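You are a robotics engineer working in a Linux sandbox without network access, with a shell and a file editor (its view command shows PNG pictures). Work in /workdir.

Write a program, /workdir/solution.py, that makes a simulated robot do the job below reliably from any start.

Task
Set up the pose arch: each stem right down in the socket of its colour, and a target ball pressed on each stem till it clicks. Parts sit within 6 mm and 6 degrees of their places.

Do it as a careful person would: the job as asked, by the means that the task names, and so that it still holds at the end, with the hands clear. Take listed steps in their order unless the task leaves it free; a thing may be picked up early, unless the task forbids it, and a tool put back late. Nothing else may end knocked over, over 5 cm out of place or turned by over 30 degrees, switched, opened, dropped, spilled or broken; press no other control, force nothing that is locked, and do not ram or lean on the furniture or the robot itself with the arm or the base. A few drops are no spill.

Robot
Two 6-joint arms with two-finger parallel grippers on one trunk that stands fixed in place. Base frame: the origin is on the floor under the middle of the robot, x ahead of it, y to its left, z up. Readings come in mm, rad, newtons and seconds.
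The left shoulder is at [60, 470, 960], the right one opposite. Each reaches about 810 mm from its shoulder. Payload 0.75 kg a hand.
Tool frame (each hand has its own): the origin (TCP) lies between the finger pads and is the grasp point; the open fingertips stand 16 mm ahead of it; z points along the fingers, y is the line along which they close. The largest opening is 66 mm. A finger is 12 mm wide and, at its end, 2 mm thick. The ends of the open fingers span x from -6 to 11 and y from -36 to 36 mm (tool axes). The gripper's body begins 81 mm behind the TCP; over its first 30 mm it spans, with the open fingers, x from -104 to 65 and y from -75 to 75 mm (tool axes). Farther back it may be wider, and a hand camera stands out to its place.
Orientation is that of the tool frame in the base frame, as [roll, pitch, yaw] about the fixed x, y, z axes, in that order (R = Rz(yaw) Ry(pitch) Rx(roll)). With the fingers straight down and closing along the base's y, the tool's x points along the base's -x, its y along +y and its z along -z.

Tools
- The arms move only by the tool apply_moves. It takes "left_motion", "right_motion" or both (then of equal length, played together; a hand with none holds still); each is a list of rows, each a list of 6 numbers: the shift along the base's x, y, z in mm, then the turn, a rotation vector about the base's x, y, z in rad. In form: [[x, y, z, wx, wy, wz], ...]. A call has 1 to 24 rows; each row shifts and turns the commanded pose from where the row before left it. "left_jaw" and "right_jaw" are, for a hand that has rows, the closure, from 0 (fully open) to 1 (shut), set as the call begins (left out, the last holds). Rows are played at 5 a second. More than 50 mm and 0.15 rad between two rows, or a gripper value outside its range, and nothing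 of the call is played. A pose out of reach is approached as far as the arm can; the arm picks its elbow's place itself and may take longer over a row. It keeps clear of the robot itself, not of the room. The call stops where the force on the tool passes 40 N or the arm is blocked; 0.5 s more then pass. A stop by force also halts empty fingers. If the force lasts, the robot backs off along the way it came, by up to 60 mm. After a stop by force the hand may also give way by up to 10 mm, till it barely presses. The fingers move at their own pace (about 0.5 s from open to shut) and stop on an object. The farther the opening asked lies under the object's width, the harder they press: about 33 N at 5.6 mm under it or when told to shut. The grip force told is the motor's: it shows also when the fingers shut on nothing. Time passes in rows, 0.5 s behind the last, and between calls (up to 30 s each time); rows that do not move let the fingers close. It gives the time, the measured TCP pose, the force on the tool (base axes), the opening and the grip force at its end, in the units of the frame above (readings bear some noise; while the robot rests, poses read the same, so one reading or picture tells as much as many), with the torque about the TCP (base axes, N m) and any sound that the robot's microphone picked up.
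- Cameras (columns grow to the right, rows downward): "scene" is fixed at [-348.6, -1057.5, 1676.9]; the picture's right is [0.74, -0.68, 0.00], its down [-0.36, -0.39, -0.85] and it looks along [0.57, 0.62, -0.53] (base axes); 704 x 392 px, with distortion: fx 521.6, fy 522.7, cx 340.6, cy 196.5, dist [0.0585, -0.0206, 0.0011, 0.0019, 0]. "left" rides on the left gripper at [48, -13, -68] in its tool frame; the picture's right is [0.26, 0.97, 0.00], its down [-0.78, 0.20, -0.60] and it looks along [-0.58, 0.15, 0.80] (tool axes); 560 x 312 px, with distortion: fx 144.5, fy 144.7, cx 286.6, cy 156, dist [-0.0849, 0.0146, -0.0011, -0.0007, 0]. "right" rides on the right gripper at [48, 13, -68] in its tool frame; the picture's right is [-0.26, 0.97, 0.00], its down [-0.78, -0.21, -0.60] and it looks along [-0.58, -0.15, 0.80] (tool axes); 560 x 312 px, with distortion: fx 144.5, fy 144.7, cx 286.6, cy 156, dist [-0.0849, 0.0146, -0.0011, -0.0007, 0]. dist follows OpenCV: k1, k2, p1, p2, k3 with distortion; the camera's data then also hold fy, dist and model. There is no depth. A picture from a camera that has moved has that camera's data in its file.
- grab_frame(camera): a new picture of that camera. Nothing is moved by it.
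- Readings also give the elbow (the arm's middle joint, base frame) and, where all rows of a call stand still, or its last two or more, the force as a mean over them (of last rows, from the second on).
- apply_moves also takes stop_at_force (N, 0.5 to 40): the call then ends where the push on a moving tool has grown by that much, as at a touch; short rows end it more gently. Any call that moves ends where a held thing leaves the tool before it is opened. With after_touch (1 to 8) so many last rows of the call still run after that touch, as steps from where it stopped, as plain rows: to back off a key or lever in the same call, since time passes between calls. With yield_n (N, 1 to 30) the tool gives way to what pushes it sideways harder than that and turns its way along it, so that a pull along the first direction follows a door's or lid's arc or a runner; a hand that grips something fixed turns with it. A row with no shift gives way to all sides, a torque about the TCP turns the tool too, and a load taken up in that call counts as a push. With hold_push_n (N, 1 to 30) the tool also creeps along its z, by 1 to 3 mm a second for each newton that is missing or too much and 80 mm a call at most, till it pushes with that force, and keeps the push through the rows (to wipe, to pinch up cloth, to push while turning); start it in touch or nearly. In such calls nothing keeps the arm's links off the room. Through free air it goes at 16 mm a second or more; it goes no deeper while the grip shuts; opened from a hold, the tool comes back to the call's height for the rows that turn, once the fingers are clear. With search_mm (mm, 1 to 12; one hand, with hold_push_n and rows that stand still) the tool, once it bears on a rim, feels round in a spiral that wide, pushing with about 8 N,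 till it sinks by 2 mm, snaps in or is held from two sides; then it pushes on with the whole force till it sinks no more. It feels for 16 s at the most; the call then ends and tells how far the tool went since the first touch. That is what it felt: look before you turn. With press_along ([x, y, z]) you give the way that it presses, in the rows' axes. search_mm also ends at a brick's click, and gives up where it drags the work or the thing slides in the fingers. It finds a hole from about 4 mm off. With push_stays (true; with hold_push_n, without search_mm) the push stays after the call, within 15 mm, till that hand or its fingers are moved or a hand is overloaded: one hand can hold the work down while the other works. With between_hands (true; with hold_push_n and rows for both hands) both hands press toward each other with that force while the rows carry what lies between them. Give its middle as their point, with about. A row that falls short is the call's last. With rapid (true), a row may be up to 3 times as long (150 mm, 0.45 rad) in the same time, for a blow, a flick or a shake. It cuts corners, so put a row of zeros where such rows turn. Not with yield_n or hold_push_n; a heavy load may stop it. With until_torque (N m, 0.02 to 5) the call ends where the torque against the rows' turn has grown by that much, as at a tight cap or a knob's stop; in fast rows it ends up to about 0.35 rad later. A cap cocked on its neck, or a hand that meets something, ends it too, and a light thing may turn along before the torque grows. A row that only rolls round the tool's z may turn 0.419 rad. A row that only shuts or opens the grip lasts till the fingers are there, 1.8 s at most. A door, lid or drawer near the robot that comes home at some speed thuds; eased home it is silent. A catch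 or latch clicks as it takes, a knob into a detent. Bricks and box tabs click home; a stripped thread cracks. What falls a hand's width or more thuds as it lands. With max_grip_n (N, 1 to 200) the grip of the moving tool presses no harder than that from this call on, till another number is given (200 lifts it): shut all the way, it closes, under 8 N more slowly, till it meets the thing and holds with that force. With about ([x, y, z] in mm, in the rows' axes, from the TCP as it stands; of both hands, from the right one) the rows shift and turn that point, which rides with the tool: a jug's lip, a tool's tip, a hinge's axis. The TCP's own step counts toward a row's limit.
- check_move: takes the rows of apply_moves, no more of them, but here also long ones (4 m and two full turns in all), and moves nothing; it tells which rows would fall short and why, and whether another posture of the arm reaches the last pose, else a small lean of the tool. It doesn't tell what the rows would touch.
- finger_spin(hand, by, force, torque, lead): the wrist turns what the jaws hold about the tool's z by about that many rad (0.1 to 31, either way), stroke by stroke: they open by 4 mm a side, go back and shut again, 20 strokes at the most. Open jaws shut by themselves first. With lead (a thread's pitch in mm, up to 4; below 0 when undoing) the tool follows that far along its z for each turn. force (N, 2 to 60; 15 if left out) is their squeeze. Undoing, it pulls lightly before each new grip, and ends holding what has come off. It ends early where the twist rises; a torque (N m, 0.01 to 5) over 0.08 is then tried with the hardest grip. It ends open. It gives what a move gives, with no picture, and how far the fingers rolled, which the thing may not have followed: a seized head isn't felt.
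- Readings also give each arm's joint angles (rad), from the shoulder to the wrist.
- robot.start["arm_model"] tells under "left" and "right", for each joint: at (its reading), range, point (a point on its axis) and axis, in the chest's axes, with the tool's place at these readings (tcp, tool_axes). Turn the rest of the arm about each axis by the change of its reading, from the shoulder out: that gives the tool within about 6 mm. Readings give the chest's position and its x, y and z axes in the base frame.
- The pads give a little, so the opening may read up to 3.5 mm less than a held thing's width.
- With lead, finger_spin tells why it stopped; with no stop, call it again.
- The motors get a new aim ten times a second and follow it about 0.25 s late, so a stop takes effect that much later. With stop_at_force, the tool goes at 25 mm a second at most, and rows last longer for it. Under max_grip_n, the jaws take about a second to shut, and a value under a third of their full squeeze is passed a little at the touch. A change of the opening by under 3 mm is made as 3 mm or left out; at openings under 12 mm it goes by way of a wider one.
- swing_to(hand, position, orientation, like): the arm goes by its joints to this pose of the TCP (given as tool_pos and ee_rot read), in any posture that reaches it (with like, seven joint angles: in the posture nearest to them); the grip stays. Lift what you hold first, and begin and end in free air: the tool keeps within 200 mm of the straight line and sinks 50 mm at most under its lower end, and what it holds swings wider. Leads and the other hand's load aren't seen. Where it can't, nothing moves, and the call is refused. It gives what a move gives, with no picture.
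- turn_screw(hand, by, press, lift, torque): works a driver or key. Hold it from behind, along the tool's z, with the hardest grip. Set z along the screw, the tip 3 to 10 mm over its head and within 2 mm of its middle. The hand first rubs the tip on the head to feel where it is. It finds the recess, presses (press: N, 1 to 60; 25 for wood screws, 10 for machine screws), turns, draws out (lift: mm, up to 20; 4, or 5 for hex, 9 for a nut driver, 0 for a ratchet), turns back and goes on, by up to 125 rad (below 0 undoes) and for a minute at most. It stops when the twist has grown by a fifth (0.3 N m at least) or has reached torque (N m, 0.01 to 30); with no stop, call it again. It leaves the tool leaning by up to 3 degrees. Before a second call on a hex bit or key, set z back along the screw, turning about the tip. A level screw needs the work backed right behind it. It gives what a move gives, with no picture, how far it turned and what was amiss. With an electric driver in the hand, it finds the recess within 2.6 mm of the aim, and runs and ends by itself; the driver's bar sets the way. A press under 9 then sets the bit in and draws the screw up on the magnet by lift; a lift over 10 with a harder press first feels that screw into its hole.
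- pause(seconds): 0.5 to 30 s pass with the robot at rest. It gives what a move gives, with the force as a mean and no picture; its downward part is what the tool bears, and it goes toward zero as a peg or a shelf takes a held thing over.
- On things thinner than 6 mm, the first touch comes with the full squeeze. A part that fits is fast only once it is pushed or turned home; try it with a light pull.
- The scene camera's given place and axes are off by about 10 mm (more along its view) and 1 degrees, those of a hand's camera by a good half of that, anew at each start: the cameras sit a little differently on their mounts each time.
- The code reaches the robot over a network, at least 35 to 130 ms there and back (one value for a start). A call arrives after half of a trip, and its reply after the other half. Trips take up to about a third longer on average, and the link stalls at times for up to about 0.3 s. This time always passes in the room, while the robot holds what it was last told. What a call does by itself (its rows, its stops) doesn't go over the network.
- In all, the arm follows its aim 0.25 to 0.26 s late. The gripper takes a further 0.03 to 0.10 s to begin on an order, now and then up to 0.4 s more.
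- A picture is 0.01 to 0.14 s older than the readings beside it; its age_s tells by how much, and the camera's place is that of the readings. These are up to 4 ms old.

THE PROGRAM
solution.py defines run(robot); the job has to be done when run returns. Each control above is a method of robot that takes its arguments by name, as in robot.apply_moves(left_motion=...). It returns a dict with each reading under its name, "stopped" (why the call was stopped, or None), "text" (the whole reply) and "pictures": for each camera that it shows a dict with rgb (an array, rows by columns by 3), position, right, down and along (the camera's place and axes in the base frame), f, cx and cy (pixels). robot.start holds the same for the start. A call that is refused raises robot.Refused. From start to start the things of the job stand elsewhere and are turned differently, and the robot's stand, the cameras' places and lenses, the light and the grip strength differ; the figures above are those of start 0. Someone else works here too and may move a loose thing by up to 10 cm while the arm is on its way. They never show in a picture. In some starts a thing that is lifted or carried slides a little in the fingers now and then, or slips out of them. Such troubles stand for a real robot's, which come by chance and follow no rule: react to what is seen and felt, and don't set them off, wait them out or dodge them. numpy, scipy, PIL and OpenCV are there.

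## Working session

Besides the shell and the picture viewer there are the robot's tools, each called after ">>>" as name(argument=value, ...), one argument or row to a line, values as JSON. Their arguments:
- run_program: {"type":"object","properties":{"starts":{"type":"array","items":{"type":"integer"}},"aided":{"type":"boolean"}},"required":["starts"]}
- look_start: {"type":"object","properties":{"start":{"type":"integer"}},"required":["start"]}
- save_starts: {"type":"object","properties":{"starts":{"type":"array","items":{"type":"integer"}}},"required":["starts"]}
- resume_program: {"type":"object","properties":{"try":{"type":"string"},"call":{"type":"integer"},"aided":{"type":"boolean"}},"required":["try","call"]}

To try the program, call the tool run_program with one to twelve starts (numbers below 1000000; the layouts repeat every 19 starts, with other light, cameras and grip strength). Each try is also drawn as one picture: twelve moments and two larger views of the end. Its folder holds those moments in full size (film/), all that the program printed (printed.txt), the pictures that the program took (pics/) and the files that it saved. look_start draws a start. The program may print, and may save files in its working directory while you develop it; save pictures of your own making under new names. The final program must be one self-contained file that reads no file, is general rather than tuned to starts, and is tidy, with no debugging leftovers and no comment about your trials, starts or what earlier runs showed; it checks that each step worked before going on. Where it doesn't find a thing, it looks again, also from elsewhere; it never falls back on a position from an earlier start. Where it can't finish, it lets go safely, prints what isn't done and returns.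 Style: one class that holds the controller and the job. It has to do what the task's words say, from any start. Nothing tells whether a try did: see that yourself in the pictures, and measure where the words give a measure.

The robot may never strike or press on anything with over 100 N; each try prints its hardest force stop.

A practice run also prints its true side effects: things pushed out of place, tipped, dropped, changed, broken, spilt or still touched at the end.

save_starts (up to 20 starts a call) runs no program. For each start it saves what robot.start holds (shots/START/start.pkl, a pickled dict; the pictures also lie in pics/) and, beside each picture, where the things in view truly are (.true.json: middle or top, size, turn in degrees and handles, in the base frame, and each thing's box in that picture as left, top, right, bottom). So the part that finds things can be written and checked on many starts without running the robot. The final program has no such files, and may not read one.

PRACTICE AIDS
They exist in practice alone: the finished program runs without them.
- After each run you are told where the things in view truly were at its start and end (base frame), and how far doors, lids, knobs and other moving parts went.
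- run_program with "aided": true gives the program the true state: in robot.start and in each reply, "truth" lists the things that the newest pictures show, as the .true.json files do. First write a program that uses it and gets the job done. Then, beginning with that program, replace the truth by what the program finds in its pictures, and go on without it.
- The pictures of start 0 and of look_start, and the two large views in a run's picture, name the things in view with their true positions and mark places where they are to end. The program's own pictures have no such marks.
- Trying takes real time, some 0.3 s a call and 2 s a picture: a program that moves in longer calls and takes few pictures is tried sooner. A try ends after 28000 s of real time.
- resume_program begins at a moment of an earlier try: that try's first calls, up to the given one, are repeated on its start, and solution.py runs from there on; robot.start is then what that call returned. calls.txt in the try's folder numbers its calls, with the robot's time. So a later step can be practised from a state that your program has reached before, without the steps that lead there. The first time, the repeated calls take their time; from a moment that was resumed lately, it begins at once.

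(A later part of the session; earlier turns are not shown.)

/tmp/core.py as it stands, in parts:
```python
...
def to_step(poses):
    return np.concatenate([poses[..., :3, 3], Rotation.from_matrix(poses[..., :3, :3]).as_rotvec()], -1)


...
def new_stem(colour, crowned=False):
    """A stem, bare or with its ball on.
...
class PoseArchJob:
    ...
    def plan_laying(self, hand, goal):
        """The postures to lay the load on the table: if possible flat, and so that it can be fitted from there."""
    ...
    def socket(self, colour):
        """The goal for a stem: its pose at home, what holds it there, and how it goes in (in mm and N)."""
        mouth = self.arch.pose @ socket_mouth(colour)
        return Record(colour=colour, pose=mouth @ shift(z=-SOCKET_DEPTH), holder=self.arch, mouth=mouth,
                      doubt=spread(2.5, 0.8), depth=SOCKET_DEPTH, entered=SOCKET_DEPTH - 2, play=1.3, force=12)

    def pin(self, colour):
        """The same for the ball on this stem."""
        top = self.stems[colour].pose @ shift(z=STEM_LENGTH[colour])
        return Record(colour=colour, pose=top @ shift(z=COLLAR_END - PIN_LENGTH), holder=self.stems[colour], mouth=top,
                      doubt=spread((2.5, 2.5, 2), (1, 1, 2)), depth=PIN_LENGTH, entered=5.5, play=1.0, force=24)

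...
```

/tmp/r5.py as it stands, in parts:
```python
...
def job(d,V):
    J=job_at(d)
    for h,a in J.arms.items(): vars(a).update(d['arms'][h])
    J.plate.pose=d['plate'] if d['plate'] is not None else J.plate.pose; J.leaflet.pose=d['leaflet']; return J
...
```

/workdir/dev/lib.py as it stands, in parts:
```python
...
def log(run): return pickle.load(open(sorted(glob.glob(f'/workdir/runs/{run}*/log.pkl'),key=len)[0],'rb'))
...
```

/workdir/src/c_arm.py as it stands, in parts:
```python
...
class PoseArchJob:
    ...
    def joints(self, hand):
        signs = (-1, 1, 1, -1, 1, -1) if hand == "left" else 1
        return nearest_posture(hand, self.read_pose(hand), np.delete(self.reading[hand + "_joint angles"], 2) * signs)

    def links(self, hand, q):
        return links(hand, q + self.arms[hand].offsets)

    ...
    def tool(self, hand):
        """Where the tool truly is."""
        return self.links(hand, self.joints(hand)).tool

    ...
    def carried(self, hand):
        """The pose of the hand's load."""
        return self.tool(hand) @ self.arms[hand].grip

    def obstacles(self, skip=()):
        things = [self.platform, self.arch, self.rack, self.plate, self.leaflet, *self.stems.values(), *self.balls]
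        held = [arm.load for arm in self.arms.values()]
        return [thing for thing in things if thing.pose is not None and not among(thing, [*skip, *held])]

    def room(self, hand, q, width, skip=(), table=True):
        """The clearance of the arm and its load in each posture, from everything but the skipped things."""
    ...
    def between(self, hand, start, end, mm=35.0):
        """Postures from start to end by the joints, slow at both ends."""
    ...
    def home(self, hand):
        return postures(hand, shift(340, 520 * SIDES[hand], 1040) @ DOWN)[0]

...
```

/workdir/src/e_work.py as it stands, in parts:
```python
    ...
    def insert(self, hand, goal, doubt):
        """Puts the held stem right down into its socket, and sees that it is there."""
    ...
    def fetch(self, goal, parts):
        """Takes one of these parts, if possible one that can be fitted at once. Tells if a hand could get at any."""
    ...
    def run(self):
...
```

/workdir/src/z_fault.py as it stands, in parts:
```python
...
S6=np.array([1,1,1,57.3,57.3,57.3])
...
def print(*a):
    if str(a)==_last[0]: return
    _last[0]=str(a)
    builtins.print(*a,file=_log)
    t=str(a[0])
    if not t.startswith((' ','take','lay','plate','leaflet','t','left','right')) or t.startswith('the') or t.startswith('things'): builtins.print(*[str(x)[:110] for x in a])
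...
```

```bash
cd /workdir && f(){ grep -v "^   push\|text:\|PECK.*miss\|  aim\|  change\|  width\|  locate\|  grip\|^left\|^right\|^plate\|^leaflet\|noticed\|  fit " $1 | cut -c1-150 | uniq -c | sed 's/^ *//' ; }; f runs/033_start383/log.txt | sed -n 1,50p
```

```text
1 t 68.2 real 75 calls 45 table 739.7 arch [462.6  -14.22 739.75   0.     0.     0.59] rack-arch [-138.69  290.2     0.      0.      0.     -0.16]
1 take green stem left [  58.35    0.     41.95   -0.   -123.01   -0.  ] [-0.58  0.9   1.28 -0.54  1.82  2.64] 45
1 FAULT drop green stem [ 32.   3. 176.] 62
1 FAULT stop
1   lost green stem [ 31.69   2.56 113.91]
1 take yellow stem left [  49.67    0.     52.67   -0.   -135.01   -0.  ] [ 0.15  0.27  2.44 -1.11  0.92  2.59] 145
1 FAULT drop yellow stem [-142.  383.   80.] 155
1 FAULT stop
1 the left arm stopped in row 5 (left hand): the held thing left the tool; the commanded pose is now the measured one
1   lost yellow stem [-53.83 286.95  75.78]
1   spot yellow stem 1 0.79 59.0 [-146.51  367.77   48.62 -132.18  407.97  133.16]
1   spot yellow stem 4 0.96 153.0 [-141.56  379.19    9.83 -141.56  379.19  104.53]
1 take yellow stem left [  49.67    0.     52.67   -0.   -135.01   -0.  ] [ 0.15  0.27  2.46 -1.14  0.9   2.61] 173
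1 FAULT drop yellow stem [-154.  400.  101.] 190
1 FAULT stop
1   lost yellow stem [-180.49  430.83   70.11]
1   spot yellow stem 1 1.0 63.0 [-131.24  351.79    5.95 -224.2   333.74    5.95]
1   spot yellow stem 4 1.0 317.0 [-221.29  337.14    5.95 -129.69  361.18    5.95]
1 take yellow stem left [ 46.5  -20.29  13.   -19.61 -88.45 -19.61] [-0.58  0.25  2.47  0.06  0.36 -0.52] 204
1 lay yellow stem left [-175.     35.     12.4   -90.01  155.9     0.  ] 220
1 the left arm has no clear way
1 lay yellow stem left [-175.     35.     12.4   -90.01  155.9     0.  ] 220
1 the left arm has no clear way
1 lay yellow stem left [-175.     35.     12.4   -90.01  155.9     0.  ] 220
1 the left arm has no clear way
1 lay yellow stem left [-175.     35.     12.4   -90.01  155.9     0.  ] 220
1 the left arm has no clear way
1 lay yellow stem left [-175.     35.     12.4   -90.01  155.9     0.  ] 220
1 the left arm has no clear way
1 lay yellow stem left [-175.     35.     12.4   -90.01  155.9     0.  ] 220
1 the left arm has no clear way
1 lay yellow stem left [-175.     35.     12.4   -90.01  155.9     0.  ] 220
1 the left arm has no clear way
1 lay yellow stem left [-175.     35.     12.4   -90.01  155.9     0.  ] 220
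1 the left arm has no clear way
1 lay yellow stem left [-175.     35.     12.4   -90.01  155.9     0.  ] 220
1 the left arm has no clear way
1 lay yellow stem left [-175.     35.     12.4   -90.01  155.9     0.  ] 220
1 the left arm has no clear way
1 lay yellow stem left [-175.     35.     12.4   -90.01  155.9     0.  ] 220
1 the left arm has no clear way
1 lay yellow stem left [-175.     35.     12.4   -90.01  155.9     0.  ] 220
1 the left arm has no clear way
1 lay yellow stem left [-175.     35.     12.4   -90.01  155.9     0.  ] 220
1 the left arm has no clear way
1 lay yellow stem left [-175.     35.     12.4   -90.01  155.9     0.  ] 220
1 the left arm has no clear way
1 lay yellow stem left [-175.     35.     12.4   -90.01  155.9     0.  ] 220
1 the left arm has no clear way
1 lay yellow stem left [-175.     35.     12.4   -90.01  155.9     0.  ] 220
```

```bash
cd /workdir && cat > /tmp/r16.py <<'E'
exec(open('/tmp/r5.py').read().split('ims=[]')[0])
V,M=log('033_start383'); d=V[-1]; J=job(d,V); J.arms['left'].load=J.stems['yellow']; J.arms['left'].grip=d['grip']
goal=J.socket('yellow'); stops=J.plan_laying('left',goal); start=J.joints('left'); g=stops[3]
print(start,g,J.links('left',start).tool[:3,3],J.links('left',g).tool[:3,3],J.links('left',g).tool[:3,2])
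sh=np.array([0,1,0,0,0,0])
for u,dn in((0,0),(0.3,0.3),(0.55,0.55)):
    st=[start,start-u*sh,g-dn*sh,g]; path=np.vstack([start]+[J.between('left',a,b,15) for a,b in zip(st,st[1:])]); r=J.room('left',path,11)
    print(u,dn,r.round()[::3]); k=r.argmin(); print('  at',J.links('left',path[k]).tool[:3,3],J.links('left',path[k]).tool[:3,2],[ (n,round(J.room('left',path[k:k+1],11,skip=[t])[0])) for n,t in (('plat',J.platform),('arch',J.arch),('rack',J.rack),('leaf',J.leaflet))])
E
python3 /tmp/r16.py | cut -c1-400; f(){ grep -v "^   push\|text:\|PECK.*miss\|  aim\|  change\|  width\|  locate\|  grip\|^left\|^right\|^plate\|^leaflet\|noticed\|  fit \|  examined\|  crowned\|  seated" $1 | cut -c1-130 | awk '!s[$0]++' ; }; f runs/033_start386/log.txt | sed -n 1,70p
```

```text
[-0.63  0.09  2.46  0.14  0.55 -0.62] [-1.11  0.64  1.31 -0.03  1.18 -2.18] [283.3  331.59 805.12] [286.22  17.15 850.5 ] [ 0.  0. -1.]
0 0 [-4. -3. -6. -1.  4. 33. 53. 55. 58. 54.]
  at [316.18 259.79 816.88] [ 0.08  0.04 -1.  ] [('plat', -7), ('arch', -7), ('rack', -7), ('leaf', -7)]
0.3 0.3 [-4. -1. 19. 24. 29. 50. 80. 89. 83. 83. 89. 90. 79. 72. 62.]
  at [285.49 330.02 809.77] [ 0.1   0.04 -0.99] [('plat', -6), ('arch', -6), ('rack', -6), ('leaf', -6)]
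0.55 0.55 [ -4.   0.  23.  38.  79.  81.  96. 133. 162. 159. 164. 176. 196. 187. 149. 109.  81.  78.  69.  54.]
  at [285.61 329.93 810.03] [ 0.1   0.04 -0.99] [('plat', -5), ('arch', -5), ('rack', -5), ('leaf', -5)]
t 67.8 real 74 calls 45 table 741.5 arch [458.31 -23.05 741.47   0.     0.    -0.11] rack-arch [-137.95  296.24    0.      0.     
take green stem left [  58.35    0.     41.95   -0.   -123.01   -0.  ] [-0.6   0.91  1.28 -0.45  1.84  2.72] 45
FAULT drop green stem [ 16.  18. 184.] 61
FAULT stop
  lost green stem [ 16.86  18.36 122.81]
take yellow stem left [  49.67    0.     52.67   -0.   -135.01   -0.  ] [ 0.13  0.28  2.43 -1.01  0.93  2.66] 144
  PECK yellow left stem 0 in spot -0.50 -0.04 at 0.73 0.49 z 0.32 slope 1.28 178
take red stem left [  46.84    0.     49.84   -0.   -135.01   -0.  ] [-0.99  0.7   1.59  0.46  1.56 -2.63] 182
  PECK red left stem 0 in spot -0.50 -0.05 at -0.27 0.71 z 0.73 slope 1.20 225
take purple stem left [  55.      0.     46.77   -0.   -123.01   -0.  ] [ 0.08  0.4   2.43  1.91 -1.05 -0.29] 229
lay purple stem left [-135.    -70.     12.4   127.29 -127.29   -0.  ] 244
FAULT moved purple stem 80 256
take purple stem right [  12.42   -5.07   18.44  -15.07 -117.77  -26.11] [ 1.02  0.75  1.61 -0.13  1.3  -0.17] 256
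  lost purple stem [-189.28 -171.48    6.48]
things near the purple stem aren't where they were
  spot purple stem 1 1.0 43.0 [-132.92  -39.41    5.95 -132.1  -114.11    5.95]
  spot purple stem 4 0.97 236.0 [-132.92  -39.41    5.95 -132.1  -114.11    5.95]
take purple stem right [  59.19    0.     39.2    -0.   -115.01   -0.  ] [ 1.09  1.    1.03 -0.23  1.48 -0.39] 277
FAULT drop purple stem [-133.  -70.   31.] 293
  lost purple stem [-133.2  -111.77   31.99]
  spot purple stem 1 1.0 33.0 [-132.2  -113.84    5.95 -133.3   -39.14    5.95]
  spot purple stem 4 0.99 242.0 [-132.2  -113.84    5.95 -133.3   -39.14    5.95]
take purple stem right [  59.19    0.     39.2    -0.   -115.01   -0.  ] [ 1.09  0.99  1.05 -0.25  1.46 -0.37] 308
  PECK purple right stem 4 in spot 0.25 -0.01 at -1.10 0.10 z 0.93 slope 0.83 408
take blue stem left [  58.35    0.     41.95   -0.   -123.01   -0.  ] [-0.97  0.73  1.65  0.56  1.65 -2.66] 412
  PECK blue left stem 1 in spot 0.53 -0.17 at 0.79 -0.63 z 2.29 slope 0.87 459
take ball right [   3.      0.      6.5    -0.   -105.01   -0.  ] [ 0.46  0.52  1.94  0.31  0.51 -2.32] 562
  PECK blue right ball 0 in spot -0.50 0.06 at -0.54 0.37 z -0.03 slope 0.20 602
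  lost ball [ -41.13 -100.7   163.26]
take ball right [   3.      0.      6.5    -0.   -130.01   -0.  ] [ 0.69  0.66  1.92  1.06  0.98 -2.48] 606
the right arm has no clear way
take ball right [   3.      0.      6.5    -0.   -130.01   -0.  ] [ 0.69  0.66  1.92  1.06  0.98 -2.48] 607
take ball right [   3.      0.      6.5    -0.   -130.01   -0.  ] [ 0.69  0.66  1.92  1.06  0.98 -2.48] 608
take ball right [   3.      0.      6.5    -0.   -130.01   -0.  ] [ 0.69  0.66  1.92  1.06  0.98 -2.48] 609
take ball right [   3.      0.      6.5    -0.   -130.01   -0.  ] [ 0.69  0.66  1.92  1.06  0.98 -2.48] 610
take ball right [   3.      0.      6.5    -0.   -130.01   -0.  ] [ 0.69  0.66  1.92  1.06  0.98 -2.48] 611
take ball right [   3.      0.      6.5    -0.   -130.01   -0.  ] [ 0.69  0.66  1.92  1.06  0.98 -2.48] 612
take ball right [   3.      0.      6.5    -0.   -130.01   -0.  ] [ 0.69  0.66  1.92  1.06  0.98 -2.48] 613
take ball right [   3.      0.      6.5    -0.   -130.01   -0.  ] [ 0.69  0.66  1.92  1.06  0.98 -2.48] 614
take ball right [   3.      0.      6.5    -0.   -130.01   -0.  ] [ 0.69  0.66  1.92  1.06  0.98 -2.48] 615
take ball right [   3.      0.      6.5    -0.   -130.01   -0.  ] [ 0.69  0.66  1.92  1.06  0.98 -2.48] 616
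take ball right [   3.      0.      6.5    -0.   -130.01   -0.  ] [ 0.69  0.66  1.92  1.06  0.98 -2.48] 617
take ball right [   3.      0.      6.5    -0.   -130.01   -0.  ] [ 0.69  0.66  1.92  1.06  0.98 -2.48] 618
take ball right [   3.      0.      6.5    -0.   -130.01   -0.  ] [ 0.69  0.66  1.92  1.06  0.98 -2.48] 619
take ball right [   3.      0.      6.5    -0.   -130.01   -0.  ] [ 0.69  0.66  1.92  1.06  0.98 -2.48] 620
take ball right [   3.      0.      6.5    -0.   -130.01   -0.  ] [ 0.69  0.66  1.92  1.06  0.98 -2.48] 621
take ball right [   3.      0.      6.5    -0.   -130.01   -0.  ] [ 0.69  0.66  1.92  1.06  0.98 -2.48] 622
take ball right [   3.      0.      6.5    -0.   -130.01   -0.  ] [ 0.69  0.66  1.92  1.06  0.98 -2.48] 623
take ball right [   3.      0.      6.5    -0.   -105.01   -0.  ] [ 0.37  0.55  1.85 -0.06  0.61  2.35] 624
  PECK purple right ball 3 in spot -1.02 -0.14 at -0.35 -0.77 z -0.93 slope 0.24 683
  lost ball [  -2.38 -184.47  103.84]
take ball left [   3.      0.      6.5    -0.   -130.01   -0.  ] [-1.04  0.98  1.24 -1.11  0.78  1.98] 687
the ball lies otherwise than planned for
take ball left [   3.      0.      9.     -0.   -105.01   -0.  ] [-1.21  1.14  0.68 -0.1   1.2   2.2 ] 697
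  PECK red left ball 1 in spot -0.50 -0.04 at -0.92 -2.02 z -0.11 slope 0.15 748
  lost ball [  0.2  183.64 104.08]
  inspect red stem 0.8837209302325582 [11. 19. 12.] [13. 23. 17.] [ 0.19 -0.19  0.72 -0.13  1.74 -0.01]
  inspect yellow stem 0.8598726114649682 [23.  5.] [27. 10.] [ 0.07  0.15 -3.22 -0.83  0.93  1.37]
  inspect blue stem 0.8619246861924686 [ 7. 26.  9.] [13. 33. 10.] [ 0.16  0.09  0.11  0.25  0.27 -1.08]
  inspect purple stem 0.8428571428571429 [15. 25. 15.] [20. 30. 18.] [ 0.1  -0.1   0.13  0.99  1.12 -0.35]
take ball right [   3.      0.      6.5    -0.   -105.01   -0.  ] [ 0.27  0.47  2.02 -0.16  0.71  0.84] 917
  PECK yellow right ball 3 in spot 0.46 -0.32 at 1.03 0.97 z -1.07 slope 0.15 981
  lost ball [-40.32 104.05 162.57]
  inspect red stem 0.8721804511278195 [15. 21.  9.] [22. 27. 19.] [ 0.21 -0.08  1.04 -0.35  0.7   0.62]
  inspect yellow stem 0.8097560975609757 [ 4. 20.  5.] [ 9. 35. 10.] [ 0.09 -0.03  1.09 -0.5   0.16  0.3 ]
  inspect blue stem 0.8305084745762712 [ 8. 26.  4.] [14. 35.  7.] [ 0.12  0.11  0.27  0.21  0.05 -0.62]
  inspect purple stem 0.8741258741258742 [16. 25.  9.] [19. 28. 17.] [ 0.09 -0.16  0.7   0.37  0.33 -0.13]
  inspect red stem 0.8475836431226765 [16. 18. 11.] [20. 27. 18.] [ 0.29 -0.08  0.54 -0.69  1.18  0.78]
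  inspect yellow stem 0.8235294117647058 [ 6. 28.  5.] [11. 35.  7.] [ 0.09  0.07  1.76 -0.37  0.15  0.5 ]
  inspect blue stem 0.8468085106382979 [ 7. 29.  8.] [14. 34. 10.] [ 0.14  0.04  0.    0.32  0.21 -0.79]
```

```bash
cd /workdir && grep -n -B3 -m1 "no clear way" runs/033_start394/log.txt | cut -c1-150; cat > /tmp/r17.py <<'E'
exec(open('/tmp/r5.py').read().split('ims=[]')[0])
def case(run,call,col):
    V,M=log(run); d=[v for v in V if v['call']<=call][-1]; J=job(d,V)
    for a in J.arms.values(): a.load=None
    q=[m for m in M if m[0]<=call and m[1]=='right'][-1][3]
    J.joints=lambda h: q if h=='right' else J.home(h); J.width=lambda h:42
    if run.endswith('386'):
        c=new_stem('blue',True); c.pose,c.state=J.stems['blue'].pose,'seated'; J.stems['blue']=c
    goal=J.pin(col); got=[]
    J.take=lambda part,hand,grip,stops: got.append(stops)
    J.fetch(goal,[b for b in J.balls if b.state=='loose']); return J,q,got[0][1]
if __name__=='__main__':
  for a in (('033_start386',606,'yellow'),):
    J,start,g=case(*a); print(start,g,J.links('right',start).tool[:3,3],J.links('right',g).tool[:3,3],J.links('right',g).tool[:3,2])
    sh=np.array([0,1,0,0,0,0])
    for st in ([start,g],[start,start-.3*sh,g-.3*sh,g],[start,start-.3*sh,J.home('right'),g-.3*sh,g]):
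        path=np.vstack([start]+[J.between('right',a,b,15) for a,b in zip(st,st[1:])]); r=J.room('right',path,42)
        print(r.round()[::3]); k=r.argmin(); print('  at',k,J.links('right',path[k]).tool[:3,3],[ (n,round(J.room('right',path[k:k+1],42,skip=[t])[0])) for n,t in (('plat',J.platform),('arch',J.arch),('blue',J.stems['blue']),('leaf',J.leaflet))])
E
python3 /tmp/r17.py | cut -c1-400
```

```text
279-  noticed [-118.36   35.54   17.  ] 0.8904654383659363
280-  examined [-117.77   34.31   15.18] tilt 74.0 yaw 98.0 3 20.7
281-take ball right [   3.      0.      6.5    -0.   -130.01   -0.  ] [0.85 1.11 0.78 0.37 0.91 2.02] 710
282:the right arm has no clear way
[ 0.28  0.87  1.23  1.22  1.76 -2.64] [ 0.6   0.58  1.92  0.97  1.06 -2.43] [ 448.02 -166.07  917.17] [ 283.42 -141.53  801.2 ] [-0.5   0.53 -0.69]
[ 28.  -2. -10. -17. -10.  12.]
  at 10 [ 347.92 -127.17  840.6 ] [('plat', -17), ('arch', -17), ('blue', 3), ('leaf', -17)]
[28. 36. 66. 85. 95. 85. 67. 50. 34. 34.  4.  8. 16.]
  at 31 [ 299.53 -130.41  858.34] [('plat', -2), ('arch', -2), ('blue', 46), ('leaf', -2)]
[ 28.  36.  66.  85. 101. 129.  40.  37.  32.  36.  40.  42.  41.  36.  31.  34.  31. 115.  96.  82.  80.  79.  63.  50.  37.  16.   4.  16.]
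  at 77 [ 299.53 -130.41  858.34] [('plat', -2), ('arch', -2), ('blue', 46), ('leaf', -2)]
```

```bash
cd /workdir && f(){ grep -v "^   push\|text:\|PECK.*miss\|  aim\|  width\|  locate\|  grip\|^left\|^right\|^plate\|^leaflet\|noticed\|  fit \|  examined\|  crowned\|  seated\|spot \|inspect\|no clear" $1 | cut -c1-120 | awk '{k=substr($0,1,60); if(k!=p) print; p=k}' ; }; f runs/033_start392/log.txt | sed -n 2,48p; echo; grep -B12 -A6 "left the tool" runs/033_start394/log.txt | grep -v "text:" | cut -c1-130 | head -22
```

```text
take green stem right [  58.35    0.     41.95   -0.   -123.01   -0.  ] [ 0.95  0.94  1.19  1.35  0.53 -1.66] 45
  change [ 2.17 -0.49 -0.82  0.85  0.2   0.48]
FAULT drop green stem [-139.  199.   99.] 55
FAULT stop
the green stem has slipped between the pads
lay green stem right [-215.     35.     19.9    90.01  155.9    -0.  ] 63
take green stem right [  58.35    0.     41.95   -0.   -123.01   -0.  ] [0.85 0.72 1.68 0.86 0.74 1.3 ] 73
  change [ 5.84  1.42 13.51  1.22 -0.43 -1.11]
the green stem lies otherwise than planned for
take green stem right [  58.35    0.     48.95   -0.   -123.01   -0.  ] [0.86 0.74 1.64 0.82 0.76 1.33] 80
  change [ 8.58  0.08  5.9   0.46 -0.14  0.42]
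the green stem lies otherwise than planned for
take green stem right [  58.35    0.     48.95   -0.   -123.01   -0.  ] [0.89 0.75 1.61 0.81 0.76 1.37] 87
  change [16.31 -0.04 10.99  0.65 -0.6   0.16]
the green stem lies otherwise than planned for
take green stem right [  58.35    0.     48.95   -0.   -123.01   -0.  ] [0.93 0.77 1.56 0.77 0.77 1.45] 94
  change [ 0.21 -0.02  1.24  0.12 -0.64  0.21]
take yellow stem left [  58.35    0.     41.95   -0.   -123.01   -0.  ] [ 0.07  0.44  2.29 -1.36  1.03  2.69] 138
  change [ 1.62  1.72  0.98  0.87 -0.22  0.39]
FAULT drop yellow stem [-128.  382.  134.] 154
FAULT stop
  lost yellow stem [-119.77  380.86   83.27]
take yellow stem left [  58.35    0.     48.95   -0.   -123.01   -0.  ] [ 0.12  0.61  1.9  -0.78  0.9  -0.75] 172
  change [-2.07  0.7   2.43 -1.51  0.13 -0.46]
FAULT drop yellow stem [-72. 447.  26.] 186
FAULT stop
  lost yellow stem [-83.17 397.13  26.02]
take yellow stem left [  58.35    0.     48.95   -0.   -123.01   -0.  ] [ 0.11  0.62  1.89 -0.75  0.92 -0.78] 200
  change [-2.4   0.74  3.14 -0.58  0.5   0.35]
take red stem left [  38.56    0.     56.79   -0.   -145.01   -0.  ] [-0.91  0.76  1.34  0.28  1.52 -2.6 ] 240
  change [ 2.28 -0.68 -0.7   0.2   0.29  0.77]
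take purple stem left [  55.      0.     46.77   -0.   -123.01   -0.  ] [-0.06  0.45  2.29 -1.47  0.99  2.68] 277
  change [ 0.85  1.33  0.62  0.74 -0.11  0.41]
lay purple stem left [-175.    -35.     12.4  -127.29  127.29   -0.  ] 287
take purple stem right [  62.89    0.     29.05   -0.   -105.01   -0.  ] [ 1.03  0.86  1.26 -0.17  1.26 -0.42] 298
  change [-3.11 -0.41  5.55  2.24  0.61 -0.16]
take blue stem left [  58.35    0.     48.95   -0.   -123.01   -0.  ] [-0.21  0.44  2.26 -1.58  0.93  2.63] 484
  change [ 0.48  0.86  0.79  0.84 -0.16  0.37]
lay blue stem left [-215.    -70.     12.4  -127.29  127.29    0.  ] 497
take blue stem right [  58.35    0.     48.95   -0.   -123.01   -0.  ] [ 1.11  0.91  1.27 -0.27  1.49 -0.31] 511
  change [-3.79 -1.24  2.82  0.9  -0.65 -0.63]
take ball right [   3.      0.      6.5    -0.   -105.01   -0.  ] [0.32 0.74 1.47 0.03 0.86 0.68] 590
  change [ 0.32 -0.16 -1.24  0.31  3.08 -1.14]
  lost ball [ -2.27   2.09 202.79]
take ball right [   3.      0.      9.     -0.   -105.01   -0.  ] [ 0.32  0.58  1.81  0.1   0.85 -1.17] 670
  change [ 0.03 -0.25 -2.88 -0.29  0.91  1.08]
  lost ball [ -41.07 -103.47  160.63]

  PECK red left stem 0 in spot -0.49 -0.08 at -0.42 0.35 z 1.95 slope 0.46 296
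  seated [22.  6.] [25.  8.] [ 0.12 -0.29  0.19 -1.31  0.15  0.41]
take purple stem left [  55.      0.     46.77   -0.   -123.01   -0.  ] [ 0.18  0.56  2.03 -1.06  1.19  2.56] 300
  change [-0.18  0.14 -1.33  0.19  0.33  0.15]
  width 10.7 33.2
  grip 0.83 [ 0.27  0.18  0.17 -0.17 -1.2   0.01] 
lay purple stem left [-135.     35.     12.4   173.88   46.59    0.  ] 314
  grip 0.78 [-0.27 -0.07 -0.2   0.02 -3.17  0.12] SLID
take purple stem right [  55.      0.     46.77   -0.   -123.01   -0.  ] [ 1.06  0.92  1.24 -0.53  0.56 -2.21] 323
  locate [132.  21.] [156.  31.]
  change [ 0.2  -2.48  2.29  1.47  0.49  1.06]
  width 11.0 32.8
the right arm stopped in row 5 (right hand): the held thing left the tool; the commanded pose is now the measured one
  lost purple stem [-98.67  56.16  47.41]
  spot purple stem 1 1.0 55.0 [-100.58   61.19    5.95 -164.24   22.11    5.95]
  spot purple stem 4 0.95 252.0 [-167.01   19.09    5.95 -102.2    56.23    5.95]
  fit 0 0 [179.   5.] [225.  28.] 2 0.71
  fit 180 0 [178.  24.] [222.  43.] 0 0.91
take purple stem right [  55.      0.     46.77   -0.   -123.01   -0.  ] [ 1.07  0.92  1.24 -0.51  0.57 -2.24] 361
```

```bash
cd /workdir && awk '/^take purple stem right/{p=1} /^take blue stem left/{p=0} p' runs/033_start392/log.txt | grep -v "^   push\|text:" | cut -c1-130; awk '/^take purple stem right/{n++} /^take blue stem left/{n=0} n==3' runs/033_start386/log.txt | grep -v "text:" | cut -c1-130 | head -50
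```

```text
take purple stem right [  62.89    0.     29.05   -0.   -105.01   -0.  ] [ 1.03  0.86  1.26 -0.17  1.26 -0.42] 298
  locate [132.   6.] [157.  16.]
  change [-3.11 -0.41  5.55  2.24  0.61 -0.16]
  width 11.1 24.3
  grip 0.69 [-1.75 -0.08 -0.53 -0.03  2.2   0.45] SLID
  aim 31.0 42.0 [-2.06 -2.08 -1.   -0.01  0.33 -0.35]
  grip 0.85 [ 0.27 -0.39 -0.3  -0.13  0.88  0.73] 
  aim 74.0 91.0 [-0.37 -2.29 -1.84 -0.13  0.32 -0.15]
  aim 107.0 139.0 [-0.48 -1.89 -1.58 -0.48  0.84 -0.23]
  PECK purple right stem 0 miss spot -0.49 0.07 at -0.85 -1.36 z 29.99 slope 0.41 335
  PECK purple right stem 1 miss spot 0.53 0.18 at 0.42 0.25 z 30.14 slope 0.41 342
  PECK purple right stem 2 miss spot 1.77 0.00 at 0.82 0.09 z 27.20 slope 0.41 350
  PECK purple right stem 3 miss spot -1.48 0.21 at -2.03 0.44 z 26.97 slope 0.41 355
  PECK purple right stem 4 miss spot 2.51 -0.11 at -0.18 0.05 z 28.54 slope 0.41 365
  PECK purple right stem 5 miss spot 2.51 -0.11 at -0.11 0.09 z 28.45 slope 0.41 375
  PECK purple right stem 6 miss spot 2.51 -0.11 at 3.26 1.04 z 29.60 slope 0.41 382
  PECK purple right stem 7 miss spot 2.23 -0.32 at -0.12 0.46 z 28.22 slope 0.41 389
  PECK purple right stem 8 miss spot 2.23 -0.32 at -0.27 0.06 z 28.35 slope 0.41 402
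  PECK purple right stem 9 miss spot 2.23 -0.32 at 0.66 1.12 z 29.03 slope 0.41 412
  PECK purple right stem 10 miss spot 2.47 -0.35 at 2.35 1.15 z 30.14 slope 0.41 418
  PECK purple right stem 11 miss spot 2.44 -0.60 at 4.01 0.21 z 30.25 slope 0.41 429
  aim 32.0 36.0 [-2.09 -2.05 -0.56  0.07  0.62 -0.37]
  grip 0.82 [-0.45 -0.04 -0.16  0.07  4.29 -0.01] SLID
  aim 75.0 81.0 [ 0.18 -2.41 -1.86 -0.44  0.84  0.03]
  aim 107.0 130.0 [-1.79 -1.4  -0.74 -0.12  0.67 -0.02]
  PECK purple right stem 0 miss spot -0.49 0.07 at -1.28 -0.07 z 26.69 slope 0.38 448
  PECK purple right stem 1 miss spot -3.29 -0.02 at -4.33 0.38 z 29.16 slope 0.38 456
  PECK purple right stem 2 miss spot -2.79 -0.10 at -2.66 -0.54 z 27.69 slope 0.38 464
  PECK purple right stem 3 in spot 0.49 -0.07 at -1.35 0.29 z 1.16 slope 0.38 480
  seated [23.  7.] [27.  9.] [ 0.   -0.12 -0.28  1.37  0.02  0.1 ]
take purple stem right [  59.19    0.     39.2    -0.   -115.01   -0.  ] [ 1.09  0.99  1.05 -0.25  1.46 -0.37] 308
  locate [113.   6.] [146.  13.]
  change [-2.01 -1.42  0.38 -2.11  1.29 -0.38]
  width 10.8 28.1
  grip 0.67 [ 0.05 -0.33 -0.06  0.02 -0.58 -0.11] 
  aim 16.0 19.0 [-1.52 -0.34 -0.54  0.41  0.56 -0.43]
  grip 0.72 [-0.56  0.35 -0.23 -0.18 -3.58  0.28] SLID
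  aim 83.0 95.0 [-1.27 -0.09 -0.52  0.03  0.35  0.08]
  aim 99.0 120.0 [-1.92  0.42  0.19  0.03  0.43 -0.19]
   push 2.5 0 [ -7.66 -10.26  29.26] 6.2
   push 2.5 0 [ -4.68 -11.45  29.01] 7.8
   push 4.5 0 [ -2.74 -11.59  29.3 ] 8.8
  PECK purple right stem 0 miss spot -0.50 0.02 at 6.76 -10.52 z 29.30 slope 0.83 351
   push 2.5 0 [-6.45 -7.62 28.95] 5.1
   push 2.5 0 [-3.65 -7.42 29.26] 6.5
   push 4.5 0 [-2.88 -7.33 29.01] 10.5
  PECK purple right stem 1 miss spot 0.25 -0.01 at 5.12 -6.48 z 29.01 slope 0.83 364
   push 2.5 0 [-3.77 -7.42 29.02] 6.0
   push 2.5 0 [-2.85 -7.75 29.03] 7.0
   push 4.5 0 [-0.1  -8.24 28.89] 11.7
  PECK purple right stem 2 miss spot 0.25 -0.01 at 1.68 -5.36 z 28.89 slope 0.83 377
   push 2.5 0 [-1.55 -6.07 28.8 ] 7.6
   push 2.5 0 [ 1.18 -5.07 28.98] 8.1
   push 4.5 0 [ 1.94 -5.03 28.96] 10.3
  PECK purple right stem 3 miss spot 0.25 -0.01 at -0.93 -3.33 z 28.96 slope 0.83 390
   push 2.5 0 [-1.21 -3.02 29.56] 5.8
   push 2.5 0 [-1.01 -3.09 25.99] 4.7
   push 10.0 0 [-0.46 -2.18 16.24] 5.1
   push 10.0 0 [-0.32 -2.65  7.1 ] 5.4
   push 7.0978347057503015 0 [-0.04 -2.57  1.32] 6.9
   push 3.0 0 [ 1.15 -2.74  0.79] 14.3
   push 3.0 4 [ 1.71 -2.4   0.93] 14.4
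   push 3.0 8 [ 1.28 -2.1   0.66] 21.2
   push 3.0 12 [ 1.87 -1.4   0.93] 19.9
  PECK purple right stem 4 in spot 0.25 -0.01 at -1.10 0.10 z 0.93 slope 0.83 408
  seated [31. 14.] [38. 15.] [ 0.43  0.08  0.82  1.15  1.4  -0.42]
```

```bash
cd /workdir && cat > /tmp/r8.py <<'E'
import sys; sys.path.insert(0,'/workdir/dev')
from lib import *
V,M=log(sys.argv[1])
for m in M:
    if int(sys.argv[2])<=m[0]<=int(sys.argv[3]):
        h=m[1]; a=links(h,m[3]).tool; c=links(h,m[4]).tool
        print(m[0],m[7],a[:3,3].round(1),'cmd-meas',(c[:3,3]-a[:3,3]).round(),'dq',(1000*(m[4]-m[3])).round(),m[5][:3],m[3].round(2) if m[0]%10==0 else '')
E
python3 /tmp/r8.py 033_start386 326 352
```

```text
326 follow [325.2 -61.6 756.1] cmd-meas [2. 2. 2.] dq [ -3. -12.  10.   3. -19.  -9.] [-0.6 -1.2  4.2] 
327 jaws [324.6 -62.7 756.8] cmd-meas [ 2.  8. 10.] dq [  4. -25.   4.   2. -22.  -9.] [-3.3 -5.2 -0.1] 
328 follow [326.4 -62.9 800.8] cmd-meas [ 4.  8. 17.] dq [ -1. -42.   7.   2. -25. -14.] [ 0.5  3.3 -3.8] 
331 follow [ 404.3 -230.6  871.6] cmd-meas [-1.  1. -1.] dq [ 15.  15.  -1.  20.  28. -10.] [-0.5  1.6  2.3] 
333 follow [ 442.1 -196.8  875.5] cmd-meas [3. 2. 3.] dq [  6.  10. -11.   7.  26.  -6.] [-4.6 -4.2  2.9] 
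335 follow [ 441.9 -245.9  839.1] cmd-meas [ 0. -2. -1.] dq [ 1. 15.  4. -1. 36.  1.] [0.1 2.9 3.3] 
337 follow [ 440.7 -221.9  853.5] cmd-meas [ 4.  7. 12.] dq [ 13.  -8. -13.   9.  27.  -8.] [-1.7  0.  -6. ] 
338 follow [ 442.1 -216.7  844.5] cmd-meas [1. 6. 4.] dq [ 18.   8. -10.  15.  32.  -4.] [-2.8 -4.1  3.6] 
340 follow [ 441.2 -214.8  842.6] cmd-meas [1. 7. 4.] dq [ 18.   9. -15.  21.  25. -13.] [-2.1 -4.2  3.3] [ 0.75  0.42  2.33 -2.57  0.77 -2.67]
341 follow [ 441.7 -214.3  842.6] cmd-meas [1. 6. 4.] dq [ 16.   9. -11.  11.  30. -14.] [-2.  -3.4  3.2] 
342 follow [ 441.8 -214.4  842.6] cmd-meas [1. 6. 4.] dq [ 17.   9. -11.  12.  30.  -8.] [-2.  -2.6  2.7] 
343 follow [ 441.8 -214.3  842.7] cmd-meas [1. 6. 4.] dq [ 17.   9. -11.  11.  30.  -8.] [-2.3 -3.9  2.2] 
344 follow [ 441.8 -214.1  842.7] cmd-meas [1. 6. 4.] dq [ 16.   9. -10.  10.  30.  -7.] [-0.4 -3.6  2.4] 
345 follow [ 441.9 -214.   842.8] cmd-meas [1. 6. 4.] dq [ 16.   9. -10.  10.  31.  -7.] [-1.7 -3.5  2.8] 
346 follow [ 441.9 -213.9  842.8] cmd-meas [1. 6. 4.] dq [16.  9. -9.  9. 31. -7.] [-1.2 -3.2  1.8] 
347 follow [ 441.9 -213.9  842.5] cmd-meas [1. 7. 4.] dq [15.  7. -9.  2. 28. -5.] [-2.5 -3.9  2.3] 
348 follow [ 441.9 -212.4  843. ] cmd-meas [1. 6. 4.] dq [15.  8. -8.  7. 30. -4.] [-3.5 -2.3  4.9] 
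349 follow [ 441.6 -213.9  839.2] cmd-meas [1. 9. 3.] dq [ 21.  15. -15.  12.  37.  -7.] [-3.  -5.1  4. ] 
350 follow [ 444.1 -215.   838. ] cmd-meas [-2. 11.  3.] dq [ 29.  14. -14.  14.  34.  -7.] [-3.  -6.2  5.2] [ 0.75  0.44  2.32 -2.55  0.77 -2.66]
351 follow [ 445.4 -215.3  838. ] cmd-meas [-3. 13.  1.] dq [ 31.  17. -14.   8.  29. -10.] [-4.  -4.7  7.5] 
352 follow [ 438.2 -222.9  831.7] cmd-meas [2. 3. 6.] dq [ 12.  -0.  -5.  20.  28. -11.] [ 3.   4.9 -2.8] 
```

```bash
cd /workdir && cat > /tmp/r18.py <<'E'
exec(open('/tmp/r5.py').read().split('ims=[]')[0])
V,M=log('033_start386')
for d in V:
    if d['hand']=='right' and 40<d['call']<415 and d['by'][0] in('take','take_aim','insert'): print(d['call'],d['by'][0],(1000*d['bias']['right']).round().ravel())
d=[v for v in V if v['call']==339][0]; J=job(d,V); J.arms['right'].load=J.stems['purple']; goal=J.socket('purple')
print(to_step(inv(goal.pose)@J.carried('right'))*S6)
q=J.joints('right'); print(q,[(n,J.room('right',q[None],11,skip=[t for t in J.obstacles() if t is not th]+[J.stems['purple']],table=False).round()) for n,th in (('arch',J.arch),('plat',J.platform),('plate',J.plate))],J.room('right',q[None],11,skip=J.obstacles()+[J.stems['purple']]))
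print(J.links('right',q).points, J.tool('right'))
print([(t['name'],t['centre']) for t in d['truth']])
E
python3 /tmp/r18.py; grep -n "^33[0-9]\|^34[0-2]" runs/033_start386/calls.txt | cut -c1-150 | head -5
```

```text
261 take [ 2.  7. 12. -1. -2.  0.  7. -7.  2. -1. -8.  4.]
280 take [  4.   9.  18.  -3. -11. -14.   2.   2.  11.   6. -17.   4.]
311 take [  6.   5.  16.   0. -16. -15.   3.  -2.  10.   7. -19.  -7.]
329 take [  4.   1.  20.   2. -14. -13.   2.  -3.   9.   6. -21.  -6.]
332 take_aim [  4.   1.  20.   2. -14. -13.   2.  -3.   9.   6. -21.  -6.]
339 take_aim [  4.   1.  20.   2. -14. -13.   2.  -3.   9.   6. -21.  -6.]
412 insert [ 14.  26.   3.  12.  -3. -12.  14.  16.  -3.   8.  26.  -9.]
[-8.47 -8.77 35.43 -0.67  2.54 -1.2 ]
[ 0.75  0.41  2.34 -2.57  0.76 -2.67] [('arch', array([58.])), ('plat', array([50.])), ('plate', array([54.]))] [66.51]
[[  60.   -470.    960.  ]
 [  60.   -470.    960.  ]
 [ 186.46 -352.46 1212.57]
 [ 270.63 -274.23  935.45]
 [ 270.63 -274.23  935.45]
 [ 440.85 -217.37  847.65]] [[  -0.52    0.02    0.85  440.85]
 [   0.5     0.82    0.28 -217.37]
 [  -0.69    0.57   -0.44  847.65]
 [   0.      0.      0.      1.  ]]
[('red stem', [460.0, 131.0, 799.0]), ('yellow stem', [442.0, 62.0, 842.0]), ('green stem', [639.0, 120.0, 746.0]), ('blue stem', [320.0, 270.0, 798.0]), ('purple stem', [454.0, -198.0, 821.0]), ('target ball', [269.0, -113.0, 753.0]), ('target ball', [439.0, -255.0, 753.0]), ('target ball', [475.0, -312.0, 753.0]), ('target ball', [406.0, -391.0, 753.0]), ('target ball', [275.0, -423.0, 753.0]), ('leaflet', [746.0, 84.0, 873.0])]
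330:330 567.4 s apply_moves
331:331 571.4 s apply_moves
332:332 571.4 s grab_frame
333:333 573.2 s apply_moves
334:334 573.3 s grab_frame
```

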